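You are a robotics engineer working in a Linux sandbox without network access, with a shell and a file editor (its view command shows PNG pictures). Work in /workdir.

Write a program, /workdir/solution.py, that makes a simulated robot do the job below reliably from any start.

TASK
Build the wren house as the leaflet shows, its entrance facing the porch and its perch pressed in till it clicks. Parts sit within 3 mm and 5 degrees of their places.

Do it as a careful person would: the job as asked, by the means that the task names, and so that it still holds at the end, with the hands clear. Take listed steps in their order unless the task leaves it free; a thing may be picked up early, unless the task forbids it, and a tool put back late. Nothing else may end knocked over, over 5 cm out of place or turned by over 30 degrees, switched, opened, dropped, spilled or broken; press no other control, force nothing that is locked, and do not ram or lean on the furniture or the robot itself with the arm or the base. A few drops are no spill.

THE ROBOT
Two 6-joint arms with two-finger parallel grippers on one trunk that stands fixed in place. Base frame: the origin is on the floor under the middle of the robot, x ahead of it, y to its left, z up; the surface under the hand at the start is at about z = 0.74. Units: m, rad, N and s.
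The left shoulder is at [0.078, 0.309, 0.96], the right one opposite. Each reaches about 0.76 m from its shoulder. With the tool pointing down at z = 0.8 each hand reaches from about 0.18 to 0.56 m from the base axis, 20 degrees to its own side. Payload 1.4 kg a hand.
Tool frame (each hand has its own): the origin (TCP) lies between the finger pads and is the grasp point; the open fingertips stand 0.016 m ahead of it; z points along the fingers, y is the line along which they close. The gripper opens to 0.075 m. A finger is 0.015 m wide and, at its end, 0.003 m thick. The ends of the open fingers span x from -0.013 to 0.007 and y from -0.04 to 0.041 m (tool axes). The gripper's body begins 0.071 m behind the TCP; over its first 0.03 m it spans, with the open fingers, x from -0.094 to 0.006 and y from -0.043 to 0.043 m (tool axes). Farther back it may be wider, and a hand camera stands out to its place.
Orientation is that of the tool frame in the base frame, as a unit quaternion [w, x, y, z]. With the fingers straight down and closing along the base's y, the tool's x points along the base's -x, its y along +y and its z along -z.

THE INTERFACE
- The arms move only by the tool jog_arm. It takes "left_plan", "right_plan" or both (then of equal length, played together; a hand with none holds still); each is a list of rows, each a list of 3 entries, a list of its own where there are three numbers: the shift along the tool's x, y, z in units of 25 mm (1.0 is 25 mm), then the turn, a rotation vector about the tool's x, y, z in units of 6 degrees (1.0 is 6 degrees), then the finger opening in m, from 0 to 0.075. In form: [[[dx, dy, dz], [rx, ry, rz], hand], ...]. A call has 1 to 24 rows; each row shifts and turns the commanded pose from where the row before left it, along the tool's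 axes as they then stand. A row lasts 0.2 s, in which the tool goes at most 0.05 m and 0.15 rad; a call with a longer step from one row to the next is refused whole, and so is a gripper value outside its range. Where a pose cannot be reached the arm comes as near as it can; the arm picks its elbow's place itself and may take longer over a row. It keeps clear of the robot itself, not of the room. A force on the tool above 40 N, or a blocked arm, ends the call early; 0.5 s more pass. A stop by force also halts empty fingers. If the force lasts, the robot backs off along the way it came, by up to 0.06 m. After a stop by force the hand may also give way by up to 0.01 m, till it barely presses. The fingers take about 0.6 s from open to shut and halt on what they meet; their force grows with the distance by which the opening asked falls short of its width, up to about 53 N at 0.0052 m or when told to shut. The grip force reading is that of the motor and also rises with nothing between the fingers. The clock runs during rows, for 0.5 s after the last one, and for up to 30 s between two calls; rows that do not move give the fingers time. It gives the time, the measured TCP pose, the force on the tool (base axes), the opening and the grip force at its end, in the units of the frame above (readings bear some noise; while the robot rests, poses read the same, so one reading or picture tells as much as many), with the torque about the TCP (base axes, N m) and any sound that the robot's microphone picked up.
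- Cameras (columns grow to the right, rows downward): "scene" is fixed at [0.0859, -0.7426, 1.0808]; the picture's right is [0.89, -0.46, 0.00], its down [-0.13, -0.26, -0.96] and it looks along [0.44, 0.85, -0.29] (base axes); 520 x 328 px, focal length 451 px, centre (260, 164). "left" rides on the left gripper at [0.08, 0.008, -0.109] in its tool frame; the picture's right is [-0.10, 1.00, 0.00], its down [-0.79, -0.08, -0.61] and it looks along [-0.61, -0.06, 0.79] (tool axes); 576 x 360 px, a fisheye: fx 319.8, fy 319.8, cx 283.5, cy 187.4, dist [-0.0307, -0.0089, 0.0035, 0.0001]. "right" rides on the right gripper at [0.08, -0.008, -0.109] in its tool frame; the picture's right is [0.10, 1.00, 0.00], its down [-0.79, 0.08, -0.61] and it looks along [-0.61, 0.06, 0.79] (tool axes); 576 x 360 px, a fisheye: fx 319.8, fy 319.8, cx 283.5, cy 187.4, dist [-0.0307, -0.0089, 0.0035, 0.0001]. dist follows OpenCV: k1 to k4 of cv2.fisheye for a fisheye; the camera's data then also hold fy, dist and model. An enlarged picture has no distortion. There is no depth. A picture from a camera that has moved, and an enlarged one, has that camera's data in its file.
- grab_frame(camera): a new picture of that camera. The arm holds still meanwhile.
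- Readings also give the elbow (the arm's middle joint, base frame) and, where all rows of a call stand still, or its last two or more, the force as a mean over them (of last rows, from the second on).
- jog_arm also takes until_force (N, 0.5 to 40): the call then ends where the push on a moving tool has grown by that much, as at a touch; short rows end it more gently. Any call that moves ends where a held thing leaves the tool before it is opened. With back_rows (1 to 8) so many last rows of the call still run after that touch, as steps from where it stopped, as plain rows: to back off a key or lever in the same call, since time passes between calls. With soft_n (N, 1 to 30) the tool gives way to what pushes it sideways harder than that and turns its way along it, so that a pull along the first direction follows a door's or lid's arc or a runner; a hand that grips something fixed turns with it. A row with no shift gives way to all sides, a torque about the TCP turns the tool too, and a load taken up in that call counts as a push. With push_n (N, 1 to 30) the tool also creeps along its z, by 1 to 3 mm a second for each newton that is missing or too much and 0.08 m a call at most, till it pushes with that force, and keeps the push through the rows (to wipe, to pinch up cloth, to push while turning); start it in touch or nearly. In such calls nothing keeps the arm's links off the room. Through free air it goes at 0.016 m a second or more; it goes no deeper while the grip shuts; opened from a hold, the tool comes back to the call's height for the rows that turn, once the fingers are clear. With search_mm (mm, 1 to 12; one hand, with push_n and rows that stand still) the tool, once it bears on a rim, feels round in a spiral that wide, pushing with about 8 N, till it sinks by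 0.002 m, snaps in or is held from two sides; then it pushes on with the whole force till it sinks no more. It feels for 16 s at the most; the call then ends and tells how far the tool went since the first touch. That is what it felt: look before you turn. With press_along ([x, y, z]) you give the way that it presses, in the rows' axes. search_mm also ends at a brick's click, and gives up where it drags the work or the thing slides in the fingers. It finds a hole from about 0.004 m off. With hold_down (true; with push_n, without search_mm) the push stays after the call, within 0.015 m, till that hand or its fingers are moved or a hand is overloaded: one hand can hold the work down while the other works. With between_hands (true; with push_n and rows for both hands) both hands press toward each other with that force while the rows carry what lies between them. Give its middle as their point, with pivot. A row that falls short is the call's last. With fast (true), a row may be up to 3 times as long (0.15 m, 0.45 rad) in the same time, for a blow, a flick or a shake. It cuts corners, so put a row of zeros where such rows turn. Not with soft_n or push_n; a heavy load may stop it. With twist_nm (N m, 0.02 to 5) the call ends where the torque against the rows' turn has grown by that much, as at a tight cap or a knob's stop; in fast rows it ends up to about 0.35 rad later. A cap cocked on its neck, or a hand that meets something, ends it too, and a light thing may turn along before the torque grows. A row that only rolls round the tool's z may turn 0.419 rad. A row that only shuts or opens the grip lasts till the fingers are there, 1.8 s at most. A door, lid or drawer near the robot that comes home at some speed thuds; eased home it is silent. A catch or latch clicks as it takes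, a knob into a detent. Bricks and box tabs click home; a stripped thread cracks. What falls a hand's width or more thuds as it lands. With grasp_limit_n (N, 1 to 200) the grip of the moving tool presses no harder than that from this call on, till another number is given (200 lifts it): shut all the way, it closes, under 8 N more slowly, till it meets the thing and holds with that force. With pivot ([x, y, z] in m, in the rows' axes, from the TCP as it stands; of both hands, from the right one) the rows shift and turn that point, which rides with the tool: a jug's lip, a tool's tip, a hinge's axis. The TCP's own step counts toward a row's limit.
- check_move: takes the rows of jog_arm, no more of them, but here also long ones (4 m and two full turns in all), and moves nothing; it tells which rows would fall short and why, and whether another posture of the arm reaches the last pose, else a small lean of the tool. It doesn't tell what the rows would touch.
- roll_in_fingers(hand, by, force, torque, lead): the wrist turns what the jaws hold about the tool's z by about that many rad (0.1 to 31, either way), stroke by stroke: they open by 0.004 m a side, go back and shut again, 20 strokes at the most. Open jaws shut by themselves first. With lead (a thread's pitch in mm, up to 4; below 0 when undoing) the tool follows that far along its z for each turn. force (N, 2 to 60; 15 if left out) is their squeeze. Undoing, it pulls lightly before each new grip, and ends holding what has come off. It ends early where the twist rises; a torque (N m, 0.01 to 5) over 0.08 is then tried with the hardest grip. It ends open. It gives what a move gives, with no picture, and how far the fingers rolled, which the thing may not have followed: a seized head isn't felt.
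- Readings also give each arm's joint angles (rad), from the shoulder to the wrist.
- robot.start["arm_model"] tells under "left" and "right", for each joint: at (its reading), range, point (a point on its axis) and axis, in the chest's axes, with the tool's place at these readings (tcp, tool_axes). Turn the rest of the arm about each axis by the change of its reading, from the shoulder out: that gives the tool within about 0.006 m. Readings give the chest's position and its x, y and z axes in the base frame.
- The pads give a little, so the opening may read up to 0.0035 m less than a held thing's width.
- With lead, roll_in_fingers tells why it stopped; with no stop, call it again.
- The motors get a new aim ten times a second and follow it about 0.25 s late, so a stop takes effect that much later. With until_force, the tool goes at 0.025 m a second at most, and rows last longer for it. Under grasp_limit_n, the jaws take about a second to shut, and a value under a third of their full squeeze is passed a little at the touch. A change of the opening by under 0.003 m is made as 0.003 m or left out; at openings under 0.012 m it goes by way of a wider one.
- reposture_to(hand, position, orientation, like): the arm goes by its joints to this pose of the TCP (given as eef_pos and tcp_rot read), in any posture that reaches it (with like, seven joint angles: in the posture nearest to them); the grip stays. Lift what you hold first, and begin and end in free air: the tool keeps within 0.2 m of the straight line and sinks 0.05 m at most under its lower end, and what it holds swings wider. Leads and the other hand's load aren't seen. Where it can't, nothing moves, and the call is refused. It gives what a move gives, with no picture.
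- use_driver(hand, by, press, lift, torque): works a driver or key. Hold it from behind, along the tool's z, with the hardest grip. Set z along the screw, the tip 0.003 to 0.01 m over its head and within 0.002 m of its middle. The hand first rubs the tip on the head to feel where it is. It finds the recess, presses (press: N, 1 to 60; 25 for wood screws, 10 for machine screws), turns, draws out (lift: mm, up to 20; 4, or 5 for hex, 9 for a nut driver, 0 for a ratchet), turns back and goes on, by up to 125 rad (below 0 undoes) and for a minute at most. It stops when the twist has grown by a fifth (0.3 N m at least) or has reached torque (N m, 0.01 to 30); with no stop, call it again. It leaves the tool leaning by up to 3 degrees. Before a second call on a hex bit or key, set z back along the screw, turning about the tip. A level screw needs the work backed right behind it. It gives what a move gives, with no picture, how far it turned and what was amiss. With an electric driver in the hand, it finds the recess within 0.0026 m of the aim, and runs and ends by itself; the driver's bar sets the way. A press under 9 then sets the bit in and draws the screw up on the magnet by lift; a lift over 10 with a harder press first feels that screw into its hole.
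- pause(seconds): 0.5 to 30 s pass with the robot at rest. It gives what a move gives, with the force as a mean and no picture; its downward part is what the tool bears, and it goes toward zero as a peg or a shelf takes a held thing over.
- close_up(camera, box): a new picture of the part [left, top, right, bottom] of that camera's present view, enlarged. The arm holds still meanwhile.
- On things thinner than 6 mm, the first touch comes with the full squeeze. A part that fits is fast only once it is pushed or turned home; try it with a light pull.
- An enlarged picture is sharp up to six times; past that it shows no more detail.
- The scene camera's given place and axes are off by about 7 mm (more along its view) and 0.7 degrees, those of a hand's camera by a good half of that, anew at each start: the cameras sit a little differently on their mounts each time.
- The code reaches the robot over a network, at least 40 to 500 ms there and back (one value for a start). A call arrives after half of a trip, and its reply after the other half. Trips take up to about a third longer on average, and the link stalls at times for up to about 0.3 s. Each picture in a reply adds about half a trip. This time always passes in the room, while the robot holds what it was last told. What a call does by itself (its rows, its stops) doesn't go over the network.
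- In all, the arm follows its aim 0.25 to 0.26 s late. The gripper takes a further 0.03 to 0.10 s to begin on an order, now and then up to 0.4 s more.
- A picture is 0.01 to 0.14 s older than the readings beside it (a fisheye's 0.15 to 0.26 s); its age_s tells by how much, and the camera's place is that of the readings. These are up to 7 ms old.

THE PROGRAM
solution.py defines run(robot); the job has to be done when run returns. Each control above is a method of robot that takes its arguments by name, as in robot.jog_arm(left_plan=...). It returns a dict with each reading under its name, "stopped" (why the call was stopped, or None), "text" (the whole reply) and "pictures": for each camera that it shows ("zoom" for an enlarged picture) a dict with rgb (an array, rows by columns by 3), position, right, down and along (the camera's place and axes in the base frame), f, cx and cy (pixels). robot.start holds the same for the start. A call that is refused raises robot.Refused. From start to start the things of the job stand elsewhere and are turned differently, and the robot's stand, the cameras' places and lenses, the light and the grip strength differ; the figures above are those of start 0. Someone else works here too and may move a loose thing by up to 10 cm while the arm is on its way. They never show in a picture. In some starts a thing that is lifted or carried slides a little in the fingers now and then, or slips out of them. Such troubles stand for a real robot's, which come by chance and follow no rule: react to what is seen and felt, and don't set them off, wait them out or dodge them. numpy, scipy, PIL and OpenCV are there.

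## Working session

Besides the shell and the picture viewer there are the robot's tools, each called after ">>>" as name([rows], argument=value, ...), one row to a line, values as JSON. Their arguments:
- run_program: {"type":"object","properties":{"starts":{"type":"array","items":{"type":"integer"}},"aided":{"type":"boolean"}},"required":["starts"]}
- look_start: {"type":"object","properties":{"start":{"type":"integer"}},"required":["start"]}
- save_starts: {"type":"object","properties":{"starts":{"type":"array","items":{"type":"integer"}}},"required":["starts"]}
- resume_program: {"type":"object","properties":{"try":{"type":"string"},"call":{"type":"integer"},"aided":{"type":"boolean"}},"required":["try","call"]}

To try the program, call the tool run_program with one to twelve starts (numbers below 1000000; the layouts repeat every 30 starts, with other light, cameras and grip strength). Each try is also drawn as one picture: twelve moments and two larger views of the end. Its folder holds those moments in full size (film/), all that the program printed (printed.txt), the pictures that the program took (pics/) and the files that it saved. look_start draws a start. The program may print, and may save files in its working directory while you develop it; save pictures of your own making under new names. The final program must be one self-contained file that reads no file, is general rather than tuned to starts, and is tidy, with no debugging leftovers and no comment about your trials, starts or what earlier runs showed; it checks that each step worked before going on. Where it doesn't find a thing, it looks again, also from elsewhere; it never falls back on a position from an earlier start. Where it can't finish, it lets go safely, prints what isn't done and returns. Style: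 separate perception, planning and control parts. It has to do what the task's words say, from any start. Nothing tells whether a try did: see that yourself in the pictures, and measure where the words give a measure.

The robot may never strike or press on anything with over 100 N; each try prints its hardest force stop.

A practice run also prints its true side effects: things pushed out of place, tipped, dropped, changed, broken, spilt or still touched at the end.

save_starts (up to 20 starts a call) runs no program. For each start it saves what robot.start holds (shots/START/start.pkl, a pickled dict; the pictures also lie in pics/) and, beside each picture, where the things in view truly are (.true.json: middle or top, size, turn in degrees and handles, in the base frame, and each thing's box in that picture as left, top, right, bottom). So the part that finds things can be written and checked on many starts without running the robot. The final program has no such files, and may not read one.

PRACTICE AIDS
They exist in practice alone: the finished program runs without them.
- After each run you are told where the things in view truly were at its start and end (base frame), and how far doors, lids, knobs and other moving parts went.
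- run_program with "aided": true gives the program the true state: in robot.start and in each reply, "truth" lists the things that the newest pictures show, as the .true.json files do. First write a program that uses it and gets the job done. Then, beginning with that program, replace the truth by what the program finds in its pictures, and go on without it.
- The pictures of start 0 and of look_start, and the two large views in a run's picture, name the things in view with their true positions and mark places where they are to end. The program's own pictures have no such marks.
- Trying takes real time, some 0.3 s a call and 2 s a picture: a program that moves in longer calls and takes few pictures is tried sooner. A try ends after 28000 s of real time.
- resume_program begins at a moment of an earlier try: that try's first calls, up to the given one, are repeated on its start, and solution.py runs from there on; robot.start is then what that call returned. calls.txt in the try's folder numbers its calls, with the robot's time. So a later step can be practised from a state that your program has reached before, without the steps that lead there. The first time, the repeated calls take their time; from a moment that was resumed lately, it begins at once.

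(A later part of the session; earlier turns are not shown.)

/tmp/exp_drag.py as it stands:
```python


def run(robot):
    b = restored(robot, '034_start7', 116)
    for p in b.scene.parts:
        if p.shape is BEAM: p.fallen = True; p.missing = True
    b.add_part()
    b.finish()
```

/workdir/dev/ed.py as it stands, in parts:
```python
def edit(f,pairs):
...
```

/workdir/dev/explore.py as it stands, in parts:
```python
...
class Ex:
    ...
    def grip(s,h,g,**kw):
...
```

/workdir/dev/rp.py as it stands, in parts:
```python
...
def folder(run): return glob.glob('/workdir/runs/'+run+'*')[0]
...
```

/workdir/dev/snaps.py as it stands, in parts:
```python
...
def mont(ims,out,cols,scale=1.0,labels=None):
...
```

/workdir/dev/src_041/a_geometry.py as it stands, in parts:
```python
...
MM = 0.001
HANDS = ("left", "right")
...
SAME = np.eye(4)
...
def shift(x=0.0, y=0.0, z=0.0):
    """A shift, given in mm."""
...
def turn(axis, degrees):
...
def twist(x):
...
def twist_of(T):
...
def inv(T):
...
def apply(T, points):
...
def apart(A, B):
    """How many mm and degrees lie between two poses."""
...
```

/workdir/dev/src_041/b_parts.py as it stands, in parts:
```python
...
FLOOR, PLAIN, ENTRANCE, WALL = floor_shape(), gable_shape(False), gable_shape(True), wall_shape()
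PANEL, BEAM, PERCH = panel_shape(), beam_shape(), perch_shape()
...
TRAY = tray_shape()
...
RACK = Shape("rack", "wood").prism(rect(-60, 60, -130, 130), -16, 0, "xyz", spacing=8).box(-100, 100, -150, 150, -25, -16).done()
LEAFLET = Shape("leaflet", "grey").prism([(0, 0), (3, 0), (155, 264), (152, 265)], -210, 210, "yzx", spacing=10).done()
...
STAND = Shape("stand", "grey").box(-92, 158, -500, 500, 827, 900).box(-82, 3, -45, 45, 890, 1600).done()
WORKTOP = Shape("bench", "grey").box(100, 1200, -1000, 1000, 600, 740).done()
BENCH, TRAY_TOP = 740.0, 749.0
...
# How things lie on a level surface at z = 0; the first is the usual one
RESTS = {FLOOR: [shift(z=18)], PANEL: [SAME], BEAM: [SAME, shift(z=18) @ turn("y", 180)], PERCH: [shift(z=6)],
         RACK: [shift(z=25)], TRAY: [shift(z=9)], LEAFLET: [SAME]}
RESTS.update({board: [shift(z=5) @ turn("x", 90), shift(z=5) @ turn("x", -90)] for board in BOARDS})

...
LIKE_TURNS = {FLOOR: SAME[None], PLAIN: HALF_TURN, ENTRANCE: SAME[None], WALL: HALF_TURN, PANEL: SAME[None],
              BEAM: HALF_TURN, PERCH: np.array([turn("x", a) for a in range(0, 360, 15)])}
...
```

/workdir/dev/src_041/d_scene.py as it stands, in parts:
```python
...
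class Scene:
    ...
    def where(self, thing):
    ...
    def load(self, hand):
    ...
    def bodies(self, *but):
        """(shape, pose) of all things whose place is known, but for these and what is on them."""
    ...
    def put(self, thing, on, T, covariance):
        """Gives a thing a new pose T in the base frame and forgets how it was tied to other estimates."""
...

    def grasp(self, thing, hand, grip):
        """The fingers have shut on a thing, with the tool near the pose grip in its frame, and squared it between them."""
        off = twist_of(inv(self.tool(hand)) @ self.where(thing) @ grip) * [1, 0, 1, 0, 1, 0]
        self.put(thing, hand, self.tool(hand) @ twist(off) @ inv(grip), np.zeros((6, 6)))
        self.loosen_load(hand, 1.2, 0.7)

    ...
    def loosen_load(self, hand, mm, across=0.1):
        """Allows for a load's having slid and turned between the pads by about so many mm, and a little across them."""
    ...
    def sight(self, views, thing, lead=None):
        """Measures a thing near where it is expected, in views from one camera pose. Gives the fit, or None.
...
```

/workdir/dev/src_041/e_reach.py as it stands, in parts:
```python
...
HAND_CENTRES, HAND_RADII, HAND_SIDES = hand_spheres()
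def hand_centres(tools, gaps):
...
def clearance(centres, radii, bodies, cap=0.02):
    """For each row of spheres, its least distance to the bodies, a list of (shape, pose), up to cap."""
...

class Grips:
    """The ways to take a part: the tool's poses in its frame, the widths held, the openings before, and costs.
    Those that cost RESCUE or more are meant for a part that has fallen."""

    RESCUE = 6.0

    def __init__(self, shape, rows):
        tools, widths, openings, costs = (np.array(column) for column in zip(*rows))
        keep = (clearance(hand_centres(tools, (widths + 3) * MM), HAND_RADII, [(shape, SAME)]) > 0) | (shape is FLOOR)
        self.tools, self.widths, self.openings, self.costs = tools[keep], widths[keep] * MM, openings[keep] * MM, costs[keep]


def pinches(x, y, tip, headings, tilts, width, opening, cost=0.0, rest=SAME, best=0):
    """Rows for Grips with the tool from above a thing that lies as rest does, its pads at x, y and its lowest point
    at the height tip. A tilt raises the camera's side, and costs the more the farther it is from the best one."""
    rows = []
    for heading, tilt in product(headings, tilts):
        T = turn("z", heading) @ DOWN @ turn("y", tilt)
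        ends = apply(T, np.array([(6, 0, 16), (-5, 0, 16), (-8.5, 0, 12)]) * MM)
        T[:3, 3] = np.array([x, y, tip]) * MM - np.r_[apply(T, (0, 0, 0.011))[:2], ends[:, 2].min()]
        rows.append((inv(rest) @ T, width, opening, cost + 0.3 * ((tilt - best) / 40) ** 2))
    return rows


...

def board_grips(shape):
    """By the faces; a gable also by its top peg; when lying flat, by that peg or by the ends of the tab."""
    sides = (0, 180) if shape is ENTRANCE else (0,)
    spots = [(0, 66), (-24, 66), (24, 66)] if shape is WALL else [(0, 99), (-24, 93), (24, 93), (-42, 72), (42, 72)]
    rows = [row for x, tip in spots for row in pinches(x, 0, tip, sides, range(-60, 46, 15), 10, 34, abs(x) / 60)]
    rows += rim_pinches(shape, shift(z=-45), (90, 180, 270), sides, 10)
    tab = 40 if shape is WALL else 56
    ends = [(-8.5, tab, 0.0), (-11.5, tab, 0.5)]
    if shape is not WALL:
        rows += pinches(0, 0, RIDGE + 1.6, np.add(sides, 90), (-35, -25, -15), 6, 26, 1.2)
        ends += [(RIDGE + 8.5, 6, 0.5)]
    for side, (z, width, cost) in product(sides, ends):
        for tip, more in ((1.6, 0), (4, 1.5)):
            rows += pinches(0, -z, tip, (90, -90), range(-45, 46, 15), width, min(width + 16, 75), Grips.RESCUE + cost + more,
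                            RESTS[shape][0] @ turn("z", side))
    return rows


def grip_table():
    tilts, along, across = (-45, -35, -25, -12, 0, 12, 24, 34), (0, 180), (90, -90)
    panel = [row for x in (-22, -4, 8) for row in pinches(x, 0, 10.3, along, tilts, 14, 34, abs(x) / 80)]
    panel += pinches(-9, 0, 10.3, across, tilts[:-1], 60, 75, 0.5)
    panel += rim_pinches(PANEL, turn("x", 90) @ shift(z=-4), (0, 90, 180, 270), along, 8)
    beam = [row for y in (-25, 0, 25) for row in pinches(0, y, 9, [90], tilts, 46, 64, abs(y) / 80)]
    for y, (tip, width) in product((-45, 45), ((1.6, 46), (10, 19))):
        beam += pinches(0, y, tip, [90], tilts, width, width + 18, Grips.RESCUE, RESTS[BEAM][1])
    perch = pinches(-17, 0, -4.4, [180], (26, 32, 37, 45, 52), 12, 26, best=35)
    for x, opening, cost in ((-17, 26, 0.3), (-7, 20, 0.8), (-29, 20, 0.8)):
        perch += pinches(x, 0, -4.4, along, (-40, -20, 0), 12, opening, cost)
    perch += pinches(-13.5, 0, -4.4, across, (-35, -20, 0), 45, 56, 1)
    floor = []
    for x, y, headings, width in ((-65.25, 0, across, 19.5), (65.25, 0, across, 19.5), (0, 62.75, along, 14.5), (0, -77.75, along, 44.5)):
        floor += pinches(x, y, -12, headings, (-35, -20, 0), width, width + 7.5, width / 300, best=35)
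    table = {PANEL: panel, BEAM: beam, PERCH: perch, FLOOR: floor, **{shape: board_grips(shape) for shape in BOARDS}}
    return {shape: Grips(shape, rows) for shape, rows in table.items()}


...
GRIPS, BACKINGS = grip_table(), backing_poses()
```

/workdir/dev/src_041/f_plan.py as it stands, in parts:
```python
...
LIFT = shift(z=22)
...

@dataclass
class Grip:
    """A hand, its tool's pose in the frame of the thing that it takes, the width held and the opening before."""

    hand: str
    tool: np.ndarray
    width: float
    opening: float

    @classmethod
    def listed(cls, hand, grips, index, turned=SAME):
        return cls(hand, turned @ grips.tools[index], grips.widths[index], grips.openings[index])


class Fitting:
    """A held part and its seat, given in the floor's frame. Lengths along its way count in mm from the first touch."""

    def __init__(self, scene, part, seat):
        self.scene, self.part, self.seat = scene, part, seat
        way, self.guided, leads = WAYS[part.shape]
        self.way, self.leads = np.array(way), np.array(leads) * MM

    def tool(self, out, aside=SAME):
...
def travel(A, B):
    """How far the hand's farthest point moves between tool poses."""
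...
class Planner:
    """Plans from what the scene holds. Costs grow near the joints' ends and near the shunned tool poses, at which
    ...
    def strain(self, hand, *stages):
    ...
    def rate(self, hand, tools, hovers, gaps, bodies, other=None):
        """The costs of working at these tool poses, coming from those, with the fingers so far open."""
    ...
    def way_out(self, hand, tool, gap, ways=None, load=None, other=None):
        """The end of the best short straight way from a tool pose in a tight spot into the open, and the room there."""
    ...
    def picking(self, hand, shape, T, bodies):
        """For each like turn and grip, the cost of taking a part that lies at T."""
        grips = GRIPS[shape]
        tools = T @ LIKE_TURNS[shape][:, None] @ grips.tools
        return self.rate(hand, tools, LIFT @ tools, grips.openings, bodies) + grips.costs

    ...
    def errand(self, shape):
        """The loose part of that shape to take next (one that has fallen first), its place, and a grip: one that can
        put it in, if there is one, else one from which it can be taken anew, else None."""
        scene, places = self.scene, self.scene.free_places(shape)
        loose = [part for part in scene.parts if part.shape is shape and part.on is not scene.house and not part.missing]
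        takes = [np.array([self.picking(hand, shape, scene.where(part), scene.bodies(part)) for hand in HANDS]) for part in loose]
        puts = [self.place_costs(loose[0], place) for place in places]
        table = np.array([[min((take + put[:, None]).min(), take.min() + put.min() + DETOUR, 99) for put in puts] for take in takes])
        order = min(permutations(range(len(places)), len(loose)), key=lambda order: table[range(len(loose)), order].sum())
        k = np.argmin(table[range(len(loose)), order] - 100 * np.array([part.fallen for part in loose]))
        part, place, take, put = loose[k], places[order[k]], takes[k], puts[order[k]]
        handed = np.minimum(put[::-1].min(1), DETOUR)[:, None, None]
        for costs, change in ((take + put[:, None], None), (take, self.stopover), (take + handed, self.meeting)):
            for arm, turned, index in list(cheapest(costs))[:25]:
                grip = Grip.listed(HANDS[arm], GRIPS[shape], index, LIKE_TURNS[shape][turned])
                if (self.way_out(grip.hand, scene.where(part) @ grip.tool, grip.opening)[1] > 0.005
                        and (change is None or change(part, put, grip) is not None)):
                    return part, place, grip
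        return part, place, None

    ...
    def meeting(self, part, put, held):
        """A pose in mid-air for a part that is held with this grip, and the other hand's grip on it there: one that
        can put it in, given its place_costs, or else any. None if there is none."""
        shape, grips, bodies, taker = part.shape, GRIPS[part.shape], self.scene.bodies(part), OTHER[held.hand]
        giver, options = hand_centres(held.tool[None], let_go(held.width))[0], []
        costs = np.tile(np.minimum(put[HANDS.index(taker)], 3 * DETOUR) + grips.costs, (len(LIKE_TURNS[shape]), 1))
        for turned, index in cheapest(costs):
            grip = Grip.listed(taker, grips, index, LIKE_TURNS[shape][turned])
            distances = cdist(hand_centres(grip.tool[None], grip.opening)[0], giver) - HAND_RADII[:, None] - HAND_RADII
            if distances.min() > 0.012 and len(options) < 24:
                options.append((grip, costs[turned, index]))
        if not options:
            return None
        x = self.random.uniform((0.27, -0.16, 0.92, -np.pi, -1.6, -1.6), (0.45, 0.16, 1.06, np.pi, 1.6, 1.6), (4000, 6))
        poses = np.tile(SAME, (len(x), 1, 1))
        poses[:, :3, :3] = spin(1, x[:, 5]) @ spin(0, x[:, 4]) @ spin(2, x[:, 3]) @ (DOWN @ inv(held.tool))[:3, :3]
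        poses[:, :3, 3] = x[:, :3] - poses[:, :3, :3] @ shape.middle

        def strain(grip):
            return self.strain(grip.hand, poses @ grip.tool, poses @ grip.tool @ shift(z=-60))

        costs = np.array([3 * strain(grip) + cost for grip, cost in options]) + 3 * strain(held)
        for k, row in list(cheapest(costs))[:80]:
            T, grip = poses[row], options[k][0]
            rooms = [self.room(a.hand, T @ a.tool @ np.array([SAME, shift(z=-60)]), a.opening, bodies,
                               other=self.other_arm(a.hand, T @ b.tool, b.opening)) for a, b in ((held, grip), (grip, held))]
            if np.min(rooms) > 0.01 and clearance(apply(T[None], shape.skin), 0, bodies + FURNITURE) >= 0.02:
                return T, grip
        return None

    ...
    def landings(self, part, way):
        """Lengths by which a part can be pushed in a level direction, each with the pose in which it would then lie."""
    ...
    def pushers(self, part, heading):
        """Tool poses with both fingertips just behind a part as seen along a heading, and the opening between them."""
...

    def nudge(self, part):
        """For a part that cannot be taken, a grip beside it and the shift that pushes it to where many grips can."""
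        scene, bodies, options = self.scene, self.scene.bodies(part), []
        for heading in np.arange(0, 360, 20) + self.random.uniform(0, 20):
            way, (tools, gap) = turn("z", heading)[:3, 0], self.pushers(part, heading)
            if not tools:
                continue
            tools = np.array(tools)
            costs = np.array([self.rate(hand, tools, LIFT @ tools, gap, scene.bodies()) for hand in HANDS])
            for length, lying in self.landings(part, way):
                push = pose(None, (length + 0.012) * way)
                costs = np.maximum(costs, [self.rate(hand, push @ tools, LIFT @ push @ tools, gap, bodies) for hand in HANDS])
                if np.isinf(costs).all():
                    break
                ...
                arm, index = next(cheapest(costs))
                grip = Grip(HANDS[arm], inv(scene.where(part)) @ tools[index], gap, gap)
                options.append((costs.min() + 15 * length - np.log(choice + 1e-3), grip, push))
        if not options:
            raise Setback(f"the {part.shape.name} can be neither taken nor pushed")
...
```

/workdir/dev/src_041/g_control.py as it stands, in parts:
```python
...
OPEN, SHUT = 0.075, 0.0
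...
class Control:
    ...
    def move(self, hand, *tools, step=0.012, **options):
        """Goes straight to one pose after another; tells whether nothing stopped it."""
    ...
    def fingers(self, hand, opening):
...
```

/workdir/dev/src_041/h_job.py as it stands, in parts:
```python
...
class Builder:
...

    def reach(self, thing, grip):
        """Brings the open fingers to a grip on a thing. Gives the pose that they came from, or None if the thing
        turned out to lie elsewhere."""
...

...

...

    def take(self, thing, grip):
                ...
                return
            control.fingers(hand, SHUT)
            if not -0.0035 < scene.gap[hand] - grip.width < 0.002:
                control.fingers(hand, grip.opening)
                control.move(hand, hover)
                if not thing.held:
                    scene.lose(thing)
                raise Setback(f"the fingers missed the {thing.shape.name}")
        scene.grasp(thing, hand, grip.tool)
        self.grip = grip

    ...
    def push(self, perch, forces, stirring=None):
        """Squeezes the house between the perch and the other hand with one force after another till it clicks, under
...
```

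View /tmp/m.png

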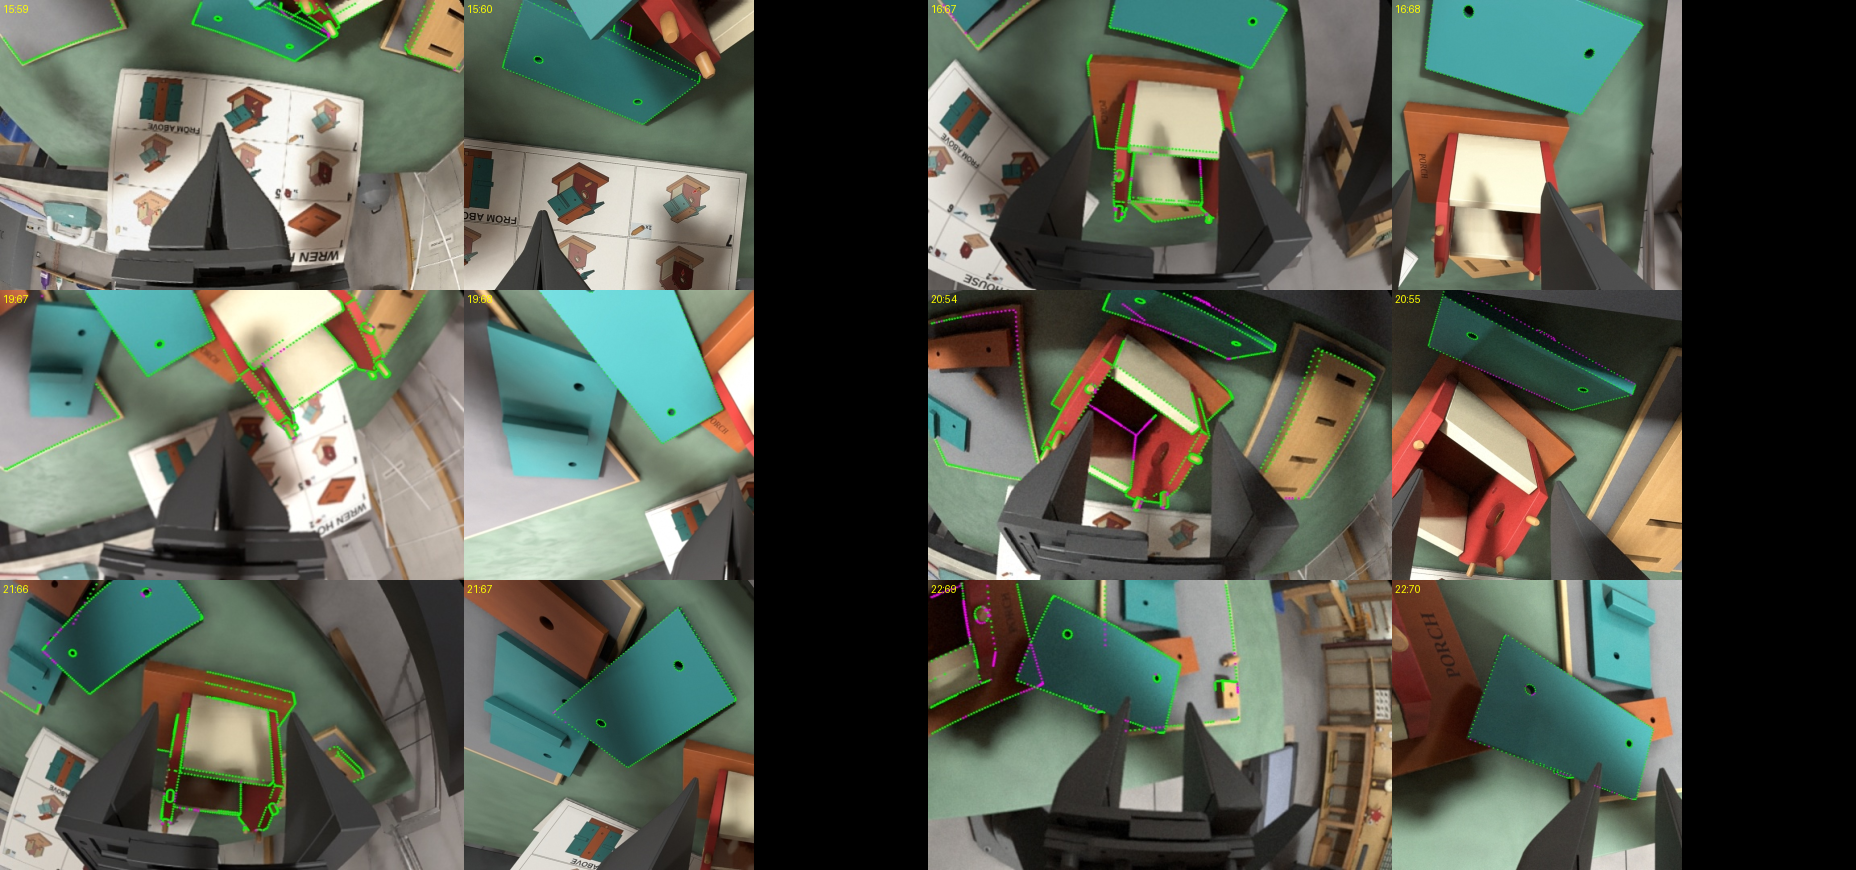

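```bash
cd /workdir/dev; python - <<'E'
from ed import edit
edit('b_parts.py',[(("RESTS = {FLOOR:","RESTS.update"),'''RESTS = {FLOOR: [shift(z=18)], PANEL: [SAME, shift(z=20) @ turn("x", 180)], BEAM: [SAME, shift(z=18) @ turn("y", 180)],
         PERCH: [shift(z=6)], RACK: [shift(z=25)], TRAY: [shift(z=9)], LEAFLET: [SAME]}
''')])
edit('e_reach.py',[(("class Grips:","def pinches("),'''class Grips:
    """The ways to take a part: in its frame, the tool's poses when it holds it and when the open fingers enter; the
    widths held, the openings before, and costs. Those that cost RESCUE or more are meant for a part that has fallen."""

    RESCUE = 6.0

    def __init__(self, shape, rows):
        tools, entries, widths, openings, costs = (np.array(column) for column in zip(*rows))
        keep = (clearance(hand_centres(tools, (widths + 3) * MM), HAND_RADII, [(shape, SAME)]) > 0) | (shape is FLOOR)
        self.tools, self.entries, self.costs = tools[keep], entries[keep], costs[keep]
        self.widths, self.openings = widths[keep] * MM, openings[keep] * MM


'''),
("rows.append((inv(rest) @ T, width,","rows.append((inv(rest) @ T, inv(rest) @ T, width,"),
("def board_grips(shape):",'''def panel_scoops():
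    """Rows for Grips on a panel that lies on its cleat, too wide for the fingers: one of them slides under its rim at a
    slant, and the panel tips up to that slant as they shut."""
    rows, opening = [], 44
    for heading, y, slant, roll in product(range(0, 360, 90), (-28, 0, 28), (21, 30, 40), (0, 180)):
        rest, level = turn("z", heading) @ RESTS[PANEL][1], turn("z", 90) @ turn("x", 90) @ turn("z", roll)
        rim = apply(rest, PANEL.corners[0])[:, 0].min() / MM
        tip = shift(rim + 6.7 / np.tan(np.radians(slant)), y, 2) @ turn("y", slant)
        entry = tip @ shift(-16, 0, opening / 2 + 2.5) @ level
        depth = apply(inv(entry), np.array([rim, y, 12]) * MM)[2] / MM
        tool = shift(rim - depth, y, 16) @ level
        rows.append((inv(rest) @ tool, inv(rest) @ entry, 8, opening, Grips.RESCUE + slant / 15 + heading % 180 / 90))
    return rows


def board_grips(shape):'''),
("(0, 90, 180, 270), along, 8)","(0, 90, 180, 270), along, 8) + panel_scoops()"),
])
edit('f_plan.py',[(("@dataclass\nclass Grip:","class Fitting:"),'''@dataclass
class Grip:
    """A hand and one of the ways in which it can take a thing; see Grips."""

    hand: str
    tool: np.ndarray
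    entry: np.ndarray
    width: float
    opening: float

    @classmethod
    def listed(cls, hand, grips, index, turned=SAME):
        return cls(hand, turned @ grips.tools[index], turned @ grips.entries[index], grips.widths[index], grips.openings[index])


'''),
("tools = T @ LIKE_TURNS[shape][:, None] @ grips.tools","tools = T @ LIKE_TURNS[shape][:, None] @ grips.entries"),
("scene.where(part) @ grip.tool, grip.opening)[1] > 0.005","scene.where(part) @ grip.entry, grip.opening)[1] > 0.005"),
("                return T, grip\n","                return T, replace(grip, entry=grip.tool)\n"),
("""                grip = Grip(HANDS[arm], inv(scene.where(part)) @ tools[index], gap, gap)
                options.append((costs.min() + 15 * length - np.log(choice + 1e-3), grip, push))
""","""                tool = inv(scene.where(part)) @ tools[index]
                options.append((costs.min() + 15 * length - np.log(choice + 1e-3), Grip(HANDS[arm], tool, tool, gap, gap), push))
"""),
])
edit('d_scene.py',[(("    def grasp(self, thing, hand, grip):","        self.loosen_load(hand, 1.2, 0.7)"),'''    def grasped(self, thing, grip):
        """The pose that a thing takes in a tool's frame as the fingers shut on it, from about the entry of that grip."""
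        off = twist_of(inv(self.tool(grip.hand)) @ self.where(thing) @ grip.entry) * [1, 0, 1, 0, 1, 0]
        return twist(off) @ inv(grip.tool)

    def hold(self, thing, hand, local):
        self.put(thing, hand, self.tool(hand) @ local, np.zeros((6, 6)))
''')])
s=open('/workdir/src/h_job.py').read()
i=s.index('    def reach(self'); j=s.index('    def nudge(self')
s=s[:i]+s[i:j].replace('@ grip.tool','@ grip.entry')+s[j:]
open('/workdir/src/h_job.py','w').write(s)
edit('h_job.py',[("""            control.fingers(hand, SHUT)
            if not -0.0035""","""            control.fingers(hand, SHUT)
            local = scene.grasped(thing, grip)
            if travel(grip.entry, grip.tool) > 0.001:
                control.move(hand, LIFT @ scene.tool(hand), step=0.005)
            if not -0.0035"""),
("        scene.grasp(thing, hand, grip.tool)\n","        scene.hold(thing, hand, local)\n")])
E
grep -n "grasp" mock2.py hooks.py; cat > t.py <<'E'
from rp import *
import time
np.set_printoptions(precision=2,suppress=True,linewidth=200)
g=GRIPS[PANEL]; sc_=np.abs(g.tools-g.entries).max((1,2))>0; print(len(g.tools),sc_.sum(), clearance(hand_centres(g.entries[sc_],g.openings[sc_]),HAND_RADII,[(PANEL,SAME),(WORKTOP,RESTS[PANEL][1]@shift(-500,0,-BENCH))]).round(4)[:18]*1e3)
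def show(run,n):
    sc,views,th,D=load(glob.glob(folder(run)+'/v/%03d_sight_[89].pkl'%(n))[0]); t=time.time()
    f=sc.sight(views,th,0)
    p=Planner(sc); part,place,grip=p.errand(th.shape)
    c=np.array([p.picking(h,PANEL,sc.where(th),sc.bodies(th)) for h in HANDS])
    print(run,n,sc.where(th)[:3,3],sc.where(th)[2,:3],np.isfinite(c).sum((1,2)),c.min(),None if grip is None else (grip.hand,grip.width,apart(grip.tool,grip.entry)),'%.0fs'%(time.time()-t),flush=True)
    if grip is None:
        try: g,push=p.nudge(part); print('   nudge',g.hand,push[:3,3])
        except Setback as e: print('   ',e)
for run,n in (('041_start15',60),('041_start16',68),('041_start19',68),('041_start20',55),('041_start21',67),('041_start22',70)): show(run,n)
E
python t.py
```

```text
180 62 [-0.   0.8  0.8  0.5  0.5 -0.   0.8  0.8  0.5  0.5 -0.  -0.   0.8  0.8  0.5  0.5 -0.  -0. ]
041_start15 60 [0.51 0.07 0.76] [-0.37  0.   -0.93] [0 8] 8.539329237724093 ('right', np.float64(0.008), (np.float64(16.38245361344899), np.float64(21.000000000000004))) 1s
041_start16 68 [0.34 0.03 0.76] [ 0.01  0.01 -1.  ] [1 1] 15.469464934141552 None 0s
   nudge right [ 0.04 -0.05  0.  ]
041_start19 68 [ 0.35 -0.03  0.77] [ 0.07 -0.17 -0.98] [0 3] 8.444925056667048 None 0s
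    the roof panel can be neither taken nor pushed
041_start20 55 [0.2  0.05 0.79] [ 0.83 -0.14 -0.53] [1 2] 9.945845323937066 ('right', np.float64(0.008), (np.float64(21.202398869324227), np.float64(40.00000000000001))) 0s
041_start21 67 [ 0.36 -0.05  0.76] [ 0.   -0.15 -0.99] [0 0] inf None 0s
    the roof panel can be neither taken nor pushed
041_start22 70 [0.42 0.01 0.79] [ 0. -0. -1.] [ 8 18] 7.585074323665493 ('right', np.float64(0.008), (np.float64(16.38245361344899), np.float64(21.000000000000004))) 0s
```

```bash
cd /workdir/dev; cat > t.py <<'E'
from rp import *
import time
np.set_printoptions(precision=2,suppress=True,linewidth=200)
g=GRIPS[PANEL]; S=np.abs(g.tools-g.entries).max((1,2))>0
sc,views,th,D=load(glob.glob(folder('041_start21')+'/v/067_sight_[89].pkl')[0]); p=Planner(sc)
print(np.degrees(sc.arms['right'].lo),np.degrees(sc.arms['right'].hi))
# which approach headings can be reached where
for slant in (21,30,40):
  print('slant',slant)
  for x in (0.25,0.32,0.4,0.5):
    row=[]
    for y in (-0.15,0,0.15):
        s=''
        for hd in range(0,360,30):
            T=np.array([shift(x*1e3,y*1e3,771)@turn('z',hd)@turn('y',slant)@turn('z',90)@turn('x',90)@turn('z',r) for r in (0,180)])
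            ok=[np.isfinite(p.rate(h,T,LIFT@T,0.044,[])).any() for h in HANDS]
            s+='.LRB'[ok[0]+2*ok[1]]
        row.append(s)
    print('  ',x,row)
def show(run,n):
    sc,views,th,D=load(glob.glob(folder(run)+'/v/%03d_sight_[89].pkl'%(n))[0]); t=time.time()
    f=sc.sight(views,th,0); p=Planner(sc); T=sc.where(th)@g.entries[S]
    print(run,'house',sc.where(sc.house)[:2,3],'panel',sc.where(th)[:2,3],np.degrees(np.arctan2(sc.where(th)[1,0],sc.where(th)[0,0])).round(),'tray',sc.where(sc.tray)[:2,3])
    for h in HANDS:
        st=np.isfinite(p.strain(h,T,LIFT@T)); a=np.isfinite(p.rate(h,T,LIFT@T,0.044,[])); b=np.isfinite(p.rate(h,T,LIFT@T,0.044,sc.bodies(th)))
        print('  ',h,st.sum(),a.sum(),b.sum(),[round(p.way_out(h,t,0.044)[1]*1e3,1) for t in T[b]])
for run,n in (('041_start16',68),('041_start19',68),('041_start21',67)): show(run,n)
E
python t.py
```

```text
[-148.  -88.    2.  -88.    2. -118.] [173. 118. 175.  88. 178. 118.]
slant 21
   0.25 ['........L...', '....R...L...', '....R.......']
   0.32 ['..RR....LLLR', '.L.RR...LL.R', '.LRRR....LL.']
   0.4 ['B.RR.....LBB', 'BBRRR...LLLB', 'RBBR.....LL.']
   0.5 ['BRRR.....LLB', 'BBRR.....LLB', 'BBBR.....LLL']
slant 30
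   0.25 ['....RR..L...', '....RR.LL...', '....R.LLL...']
   0.32 ['..RRR...LLBR', '.LRRR...LLLR', '.LBBR..LLLL.']
   0.4 ['BRRR.....LBB', 'BBRRR...LLLB', 'BBBR....LLLL']
   0.5 ['BRRR.....LBB', 'BBRR.....LLB', 'LBBR.....LLL']
slant 40
   0.25 ['....RRR.B...', '....RR.LL...', '....BLLLL...']
   0.32 ['..RRRR..LBBB', '.LRRR..LLLLR', '.BBBR..LLLL.']
   0.4 ['BRRRR....LBB', 'BBRRR...LLLB', 'BBBR....LLLL']
   0.5 ['RRRR......BB', 'BBRR.....LLB', 'LBB......LLL']
041_start16 house [0.42 0.15] panel [0.34 0.03] -130.0 tray [ 0.45 -0.18]
   left 11 5 1 [np.float64(-0.1)]
   right 12 5 1 [np.float64(-0.1)]
041_start19 house [0.39 0.1 ] panel [ 0.35 -0.03] -72.0 tray [ 0.39 -0.23]
   left 16 6 0 []
   right 16 8 3 [np.float64(-0.1), np.float64(-0.2), np.float64(-0.3)]
041_start21 house [0.4  0.13] panel [ 0.36 -0.05] -107.0 tray [ 0.44 -0.21]
   left 13 3 0 []
   right 17 8 0 []
```

```bash
cd /workdir/dev; cat > t.py <<'E'
from rp import *
import time
np.set_printoptions(precision=2,suppress=True,linewidth=200)
def top(sc,name):
    im=np.full((500,640,3),255,np.uint8)
    for shape,T in sc.bodies()+[(STAND,SAME)]:
        for c in shape.corners:
            P=apply(T,c); px=np.c_[320-P[:,1]*640,480-(P[:,0]-0.1)*640].astype(np.int32)
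            cv2.polylines(im,[cv2.convexHull(px)],True,{'teal':(0,150,150),'red':(255,0,0),'orange':(255,128,0)}.get(shape.main_colour,(120,120,120)),1)
    return im
ims=[]
def show(run,n):
    sc,views,th,D=load(glob.glob(folder(run)+'/v/%03d_sight_[89].pkl'%(n))[0]); t=time.time()
    f=sc.sight(views,th,0); p=Planner(sc); ims.append(top(sc,run)); s=[]
    for heading in range(0,360,20):
        way,(tools,gap)=turn('z',heading)[:3,0],p.pushers(th,heading)
        c=np.array([p.rate(h,np.array(tools),LIFT@np.array(tools),gap,sc.bodies()) for h in HANDS]) if tools else np.inf
        s.append('%d:%d/%d'%(heading,np.isfinite(c).sum(),len(list(p.landings(th,way)))))
    print(run,' '.join(s))
L=(('041_start15',60),('041_start16',68),('041_start19',68),('041_start20',55),('041_start21',67),('041_start22',70))
for run,n in L: show(run,n)
from snaps import mont
mont(ims,'/tmp/m.png',3,1.0,[r for r,n in L])
E
python t.py
```

```text
041_start15 0:0/2 20:0/3 40:0/3 60:1/1 80:3/0 100:4/0 120:1/0 140:0/0 160:0/0 180:1/0 200:1/0 220:1/0 240:1/0 260:5/2 280:3/4 300:0/4 320:0/3 340:0/2
041_start16 0:0/1 20:1/0 40:5/0 60:4/0 80:1/0 100:0/1 120:3/1 140:3/0 160:5/0 180:0/0 200:0/0 220:0/0 240:0/0 260:0/0 280:0/0 300:3/1 320:1/2 340:1/4
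041_start19 0:1/0 20:2/0 40:5/0 60:0/0 80:0/0 100:0/0 120:0/0 140:0/0 160:3/0 180:2/0 200:0/0 220:0/0 240:0/0 260:0/0 280:0/0 300:0/0 320:6/0 340:3/0
041_start20 0:0/0 20:0/0 40:0/0 60:0/0 80:0/2 100:0/0 120:0/0 140:0/0 160:0/0 180:0/0 200:0/0 220:0/0 240:1/0 260:1/0 280:0/0 300:0/0 320:0/0 340:0/0
041_start21 0:2/0 20:4/0 40:0/0 60:0/0 80:0/0 100:0/0 120:0/0 140:0/0 160:0/0 180:4/0 200:2/0 220:0/0 240:0/0 260:0/0 280:0/0 300:6/0 320:7/0 340:3/0
041_start22 0:0/0 20:0/0 40:0/0 60:2/0 80:0/0 100:0/0 120:0/0 140:0/0 160:2/0 180:0/0 200:0/0 220:0/0 240:0/0 260:0/0 280:0/0 300:0/0 320:2/0 340:2/0
```

View /tmp/m.png

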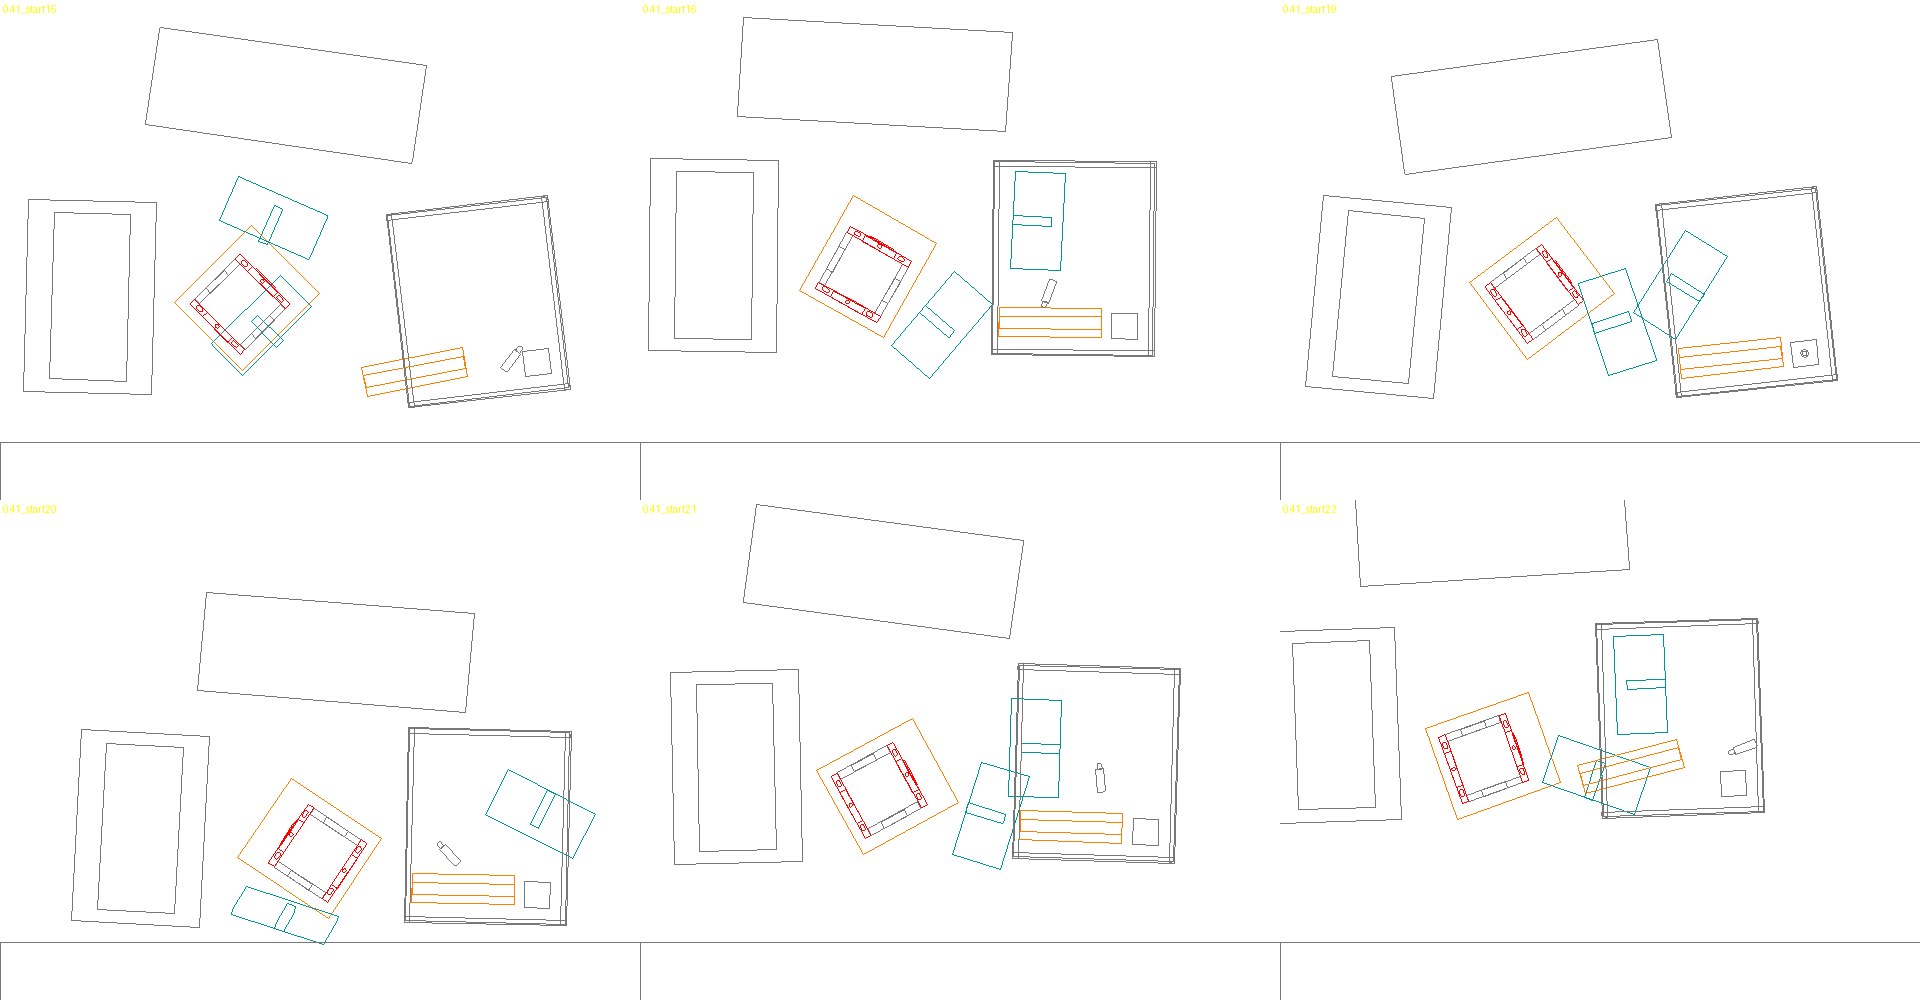

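```bash
cd /workdir/dev; cat resume_part.py mkexp.sh; cat exp_drag.py | head -50; python - <<'E'
from ed import edit
edit('e_reach.py',[(("def panel_scoops():","def board_grips(shape):"),'''def panel_scoops():
    """Rows for Grips on a panel that lies on its cleat, too wide for the fingers: one of them slides under its rim at a
    slant, and the panel tips up to that slant as they shut."""
    rows, opening = [], 44
    spots = [*product((0, 180), (-56, -28, 0, 28, 56)), *product((90, 270), (-22, 0, 22))]
    ways = [*product((24, 33, 42, 50), [0]), *product((24, 36), (-28, 28))]
    for (heading, y), (slant, yaw), roll in product(spots, ways, (0, 180)):
        rest = turn("z", heading) @ RESTS[PANEL][1]
        rim = inv(rest) @ shift(apply(rest, PANEL.corners[0])[:, 0].min() / MM, y, 12) @ turn("z", yaw)
        level = turn("z", 90) @ turn("x", 90) @ turn("z", roll)
        entry = shift(1.5 + 7 / np.tan(np.radians(slant)), 0, -10) @ turn("y", slant) @ shift(-16, 0, opening / 2 + 2.5) @ level
        tool = shift(-inv(entry)[2, 3] / MM, 0, 4) @ level
        rows.append((rim @ tool, rim @ entry, 8, opening, Grips.RESCUE + (slant + abs(yaw) / 2 + abs(y) / 6) / 15 + heading % 180 / 90))
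    return rows


''')])
E
cat > t.py <<'E'
from rp import *
import time
np.set_printoptions(precision=1,suppress=True,linewidth=200)
g=GRIPS[PANEL]; S=np.abs(g.tools-g.entries).max((1,2))>0; print(len(S),S.sum())
def show(run,n):
    sc,views,th,D=load(glob.glob(folder(run)+'/v/%03d_sight_[89].pkl'%(n))[0]); t=time.time()
    f=sc.sight(views,th,0); p=Planner(sc); T=sc.where(th)@g.entries[S]
    part,place,grip=p.errand(th.shape)
    print(run,None if grip is None else (grip.hand,np.array(apart(grip.tool,grip.entry))),'%.0fs'%(time.time()-t))
    for h in HANDS:
        b=np.isfinite(p.rate(h,T,LIFT@T,0.044,sc.bodies(th)))
        print('  ',h,b.sum(),np.array([p.way_out(h,t,0.044)[1]*1e3 for t in T[b]])[:25])
L=(('041_start15',60),('041_start16',68),('041_start19',68),('041_start20',55),('041_start21',67),('041_start22',70))
for run,n in L: show(run,n)
E
python t.py
```

```text
def restored(robot, run, n):
    """Dev: a Builder with the state saved before view n of a run."""
    import glob, pickle
    d = glob.glob('/workdir/runs/' + run + '*')[0]
    D = pickle.load(open(sorted(glob.glob(d + '/v/%03d_*.pkl' % n))[0], 'rb')); st = D['state']
    now, first = robot.start, pickle.load(open(d + '/start.pkl', 'rb'))
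    class Proxy:
        start = first
        def __getattr__(self, k): return getattr(robot, k)
    b = Builder(Proxy()); sc, c = b.scene, b.control
    sc.errors, sc.covariance, sc.q, sc.mounts = st['errors'], st['cov'], st['q'], st['mounts']
    for t, (on, local, missing) in zip(sc.things, st['things']):
        t.on = sc.things[on] if isinstance(on, int) else on; t.local = local; t.missing = missing
    for f in sorted(glob.glob(d + '/v/*.pkl'))[::-1]:
        for v in pickle.load(open(f, 'rb'))['views']: c.casts.setdefault(v['hand'], v['cast'])
        if len(c.casts) == 2: break
    for h in HANDS:
        c.first_pictures[h] = [None] * 4; c.drives[h] = Drive(sc.arms[h].inverse(read_pose(now, h))[0])
        c.openings[h] = SHUT if sc.load(h) or now[h + '_finger_gap'] < 0.002 else min(now[h + '_finger_gap'], OPEN)
    c._note(now, {}); b.surveys, b.sited = 1, True
    return b
#!/bin/bash
# mkexp.sh EXPERIMENT_FILE : solution = sources + resume support + experiment + hooks
cd /workdir/src; python build.py /tmp/plain.py >/dev/null; python build.py /tmp/withdev.py dev >/dev/null
n=$(wc -l < /tmp/plain.py)
( cat /tmp/plain.py ../dev/resume_part.py $1; tail -n +$((n+1)) /tmp/withdev.py ) > ../solution.py


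def run(robot):
    b = Builder(robot); scene = b.scene
    b.survey()
    planned = {}
    drag0 = b.planner.nudge
    def drag(part):
        g, path = drag0(part); planned['from'] = scene.where(part); planned["to"] = path @ scene.where(part); return g, path
    b.planner.nudge = drag
    def trial(part):
        planned.clear()
        b.attempt(b.nudge, part); b.free_hands()
        b.attempt(b.find, part)
        if planned:
            a, e, n = planned['from'], planned['to'], scene.where(part)
            print('DRAG', part.shape.name, 'plan %.0f mm %.0f deg' % apart(a, e), 'left %.0f mm %.0f deg' % apart(n, e), 'missing' if part.missing else '')
    for part in scene.parts[5:7]:
        trial(part)
    wall = scene.parts[0]
    for _ in range(3):
        if not wall.held:
            take = np.array([b.planner.picking(h, WALL, scene.where(wall), scene.bodies(wall)) for h in HANDS])
            arm, turned, index = next(cheapest(take))
            b.attempt(b.take, wall, Grip.listed(HANDS[arm], GRIPS[WALL], index, LIKE_TURNS[WALL][turned]))
    hand = wall.on
    b.withdraw(hand)
    spots = b.planner.open_spots(WALL, RESTS[WALL][0], 0.012, scene.bodies(wall), 0.035, 30)
    spots = spots[spots[:, 2, 3] < 0.747]
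    for T in spots[np.argsort(np.linalg.norm(spots[:, :2, 3] - [0.33, 0.2], axis=1))]:
        tool = pose(None, apply(T, WALL.middle) + [0, 0, 0.105]) @ DOWN @ turn('x', 15)
        if b.go_to_any(hand, [tool]):
            break
    b.control.fingers(hand, OPEN); scene.drop(wall)
    b.free_hands(); b.attempt(b.find, wall)
    print('wall at', scene.where(wall)[:3, 3] * 1e3)
    trial(wall)
    b.finish()
346 228
041_start15 ('right', array([17.3, 24. ])) 1s
   left 3 [-5.1 20.  -0.8]
   right 15 [20.  -0.7 -2.9 -2.9 12.  -5.1 20.  20.  20.  -0.7 -2.9 -2.9 13.8 -5.1 20. ]
041_start16 ('right', array([20.5, 36. ])) 0s
   left 8 [-5.1 12.3 -5.1  4.9 -2.9 -5.1  0.1 -5.1]
   right 17 [-5.1 -3.9 -2.9 -5.1 -5.1 12.3 -5.1 -5.1 20.  -2.9 -5.1 -5.1 10.2 20.  20.  -5.1 20. ]
041_start19 ('right', array([17.3, 24. ])) 1s
   left 0 []
   right 18 [20.  -0.7 -2.9 -5.1 20.  20.  15.9 -0.7 -2.9 -5.1 20.  19.9 -2.9 -5.1 20.  20.  20.  20. ]
041_start20 ('left', array([17.3, 24. ])) 1s
   left 10 [20.  -2.9 20.  20.  20.  -0.7 -2.9 20.  20.  19.9]
   right 7 [-2.9 -0.7 -2.9 20.  20.  -0.7 20. ]
041_start21 None 0s
   left 0 []
   right 0 []
041_start22 ('right', array([17.3, 24. ])) 0s
   left 33 [ 0.5 -0.7 -0.7 -2.9 -2.9 -5.1 -5.1 18.6  9.4 20.  20.  15.8 -0.7 -0.7 -2.9 -2.9 -5.1 -5.1 -0.8 20.  20.  20.   0.5 -0.7 -0.7]
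   right 53 [15.6 -0.7 -2.9 -5.1 20.   8.6 15.8 -0.7 -2.9 -5.1 20.  -0.8 20.  20.  -0.7  9.  20.  20.  -0.8 20.  20.   6.3 -0.7 -2.9 -5.1]
```

```bash
cd /workdir; ls; wc -l src/*.py; ls dev | head -80; cat dev/DROP
```

```text
dev
mont.py
pics
runs
shots
solution.py
src
start0
   114 src/a_geometry.py
   276 src/b_parts.py
     6 src/build.py
   356 src/c_vision.py
   460 src/d_scene.py
   240 src/e_reach.py
   604 src/f_plan.py
   211 src/g_control.py
   493 src/h_job.py
  2760 total
DROP
KEEP
__pycache__
allplan.sh
an1.py
an2.py
an3.py
an4.py
an_share.py
calib.py
calib2.py
corpus.py
dbg.py
draw.py
ed.py
exp1.py
exp_drag.py
exp_stir.py
explore.py
fing.py
fing2.py
hooks.py
jumps.py
kerr.py
kerr2.py
kin.py
layouts.pkl
m.py
mkexp.sh
mock.py
mock2.py
parts0.py
plot.py
press.py
resume_part.py
rp.py
s.py
shapes.py
snaps.py
src_022
src_030
src_031
src_035
src_040
src_041
study.py
t.py
t1.py
t2.py
t3.py
t_guard.py
t_k.py
t_lag.py
t_p2.py
t_perch.py
t_plan.py
t_share.py
t_stock.py
t_survey.py
t_survey2.py
t_survey3.py
t_x.py
takes.py
vis.py
{"plain gable":0.35,"entrance gable":0.35,"wall":0.35,"roof panel":0.8,"ridge beam":0.5,"perch":0.4}
```

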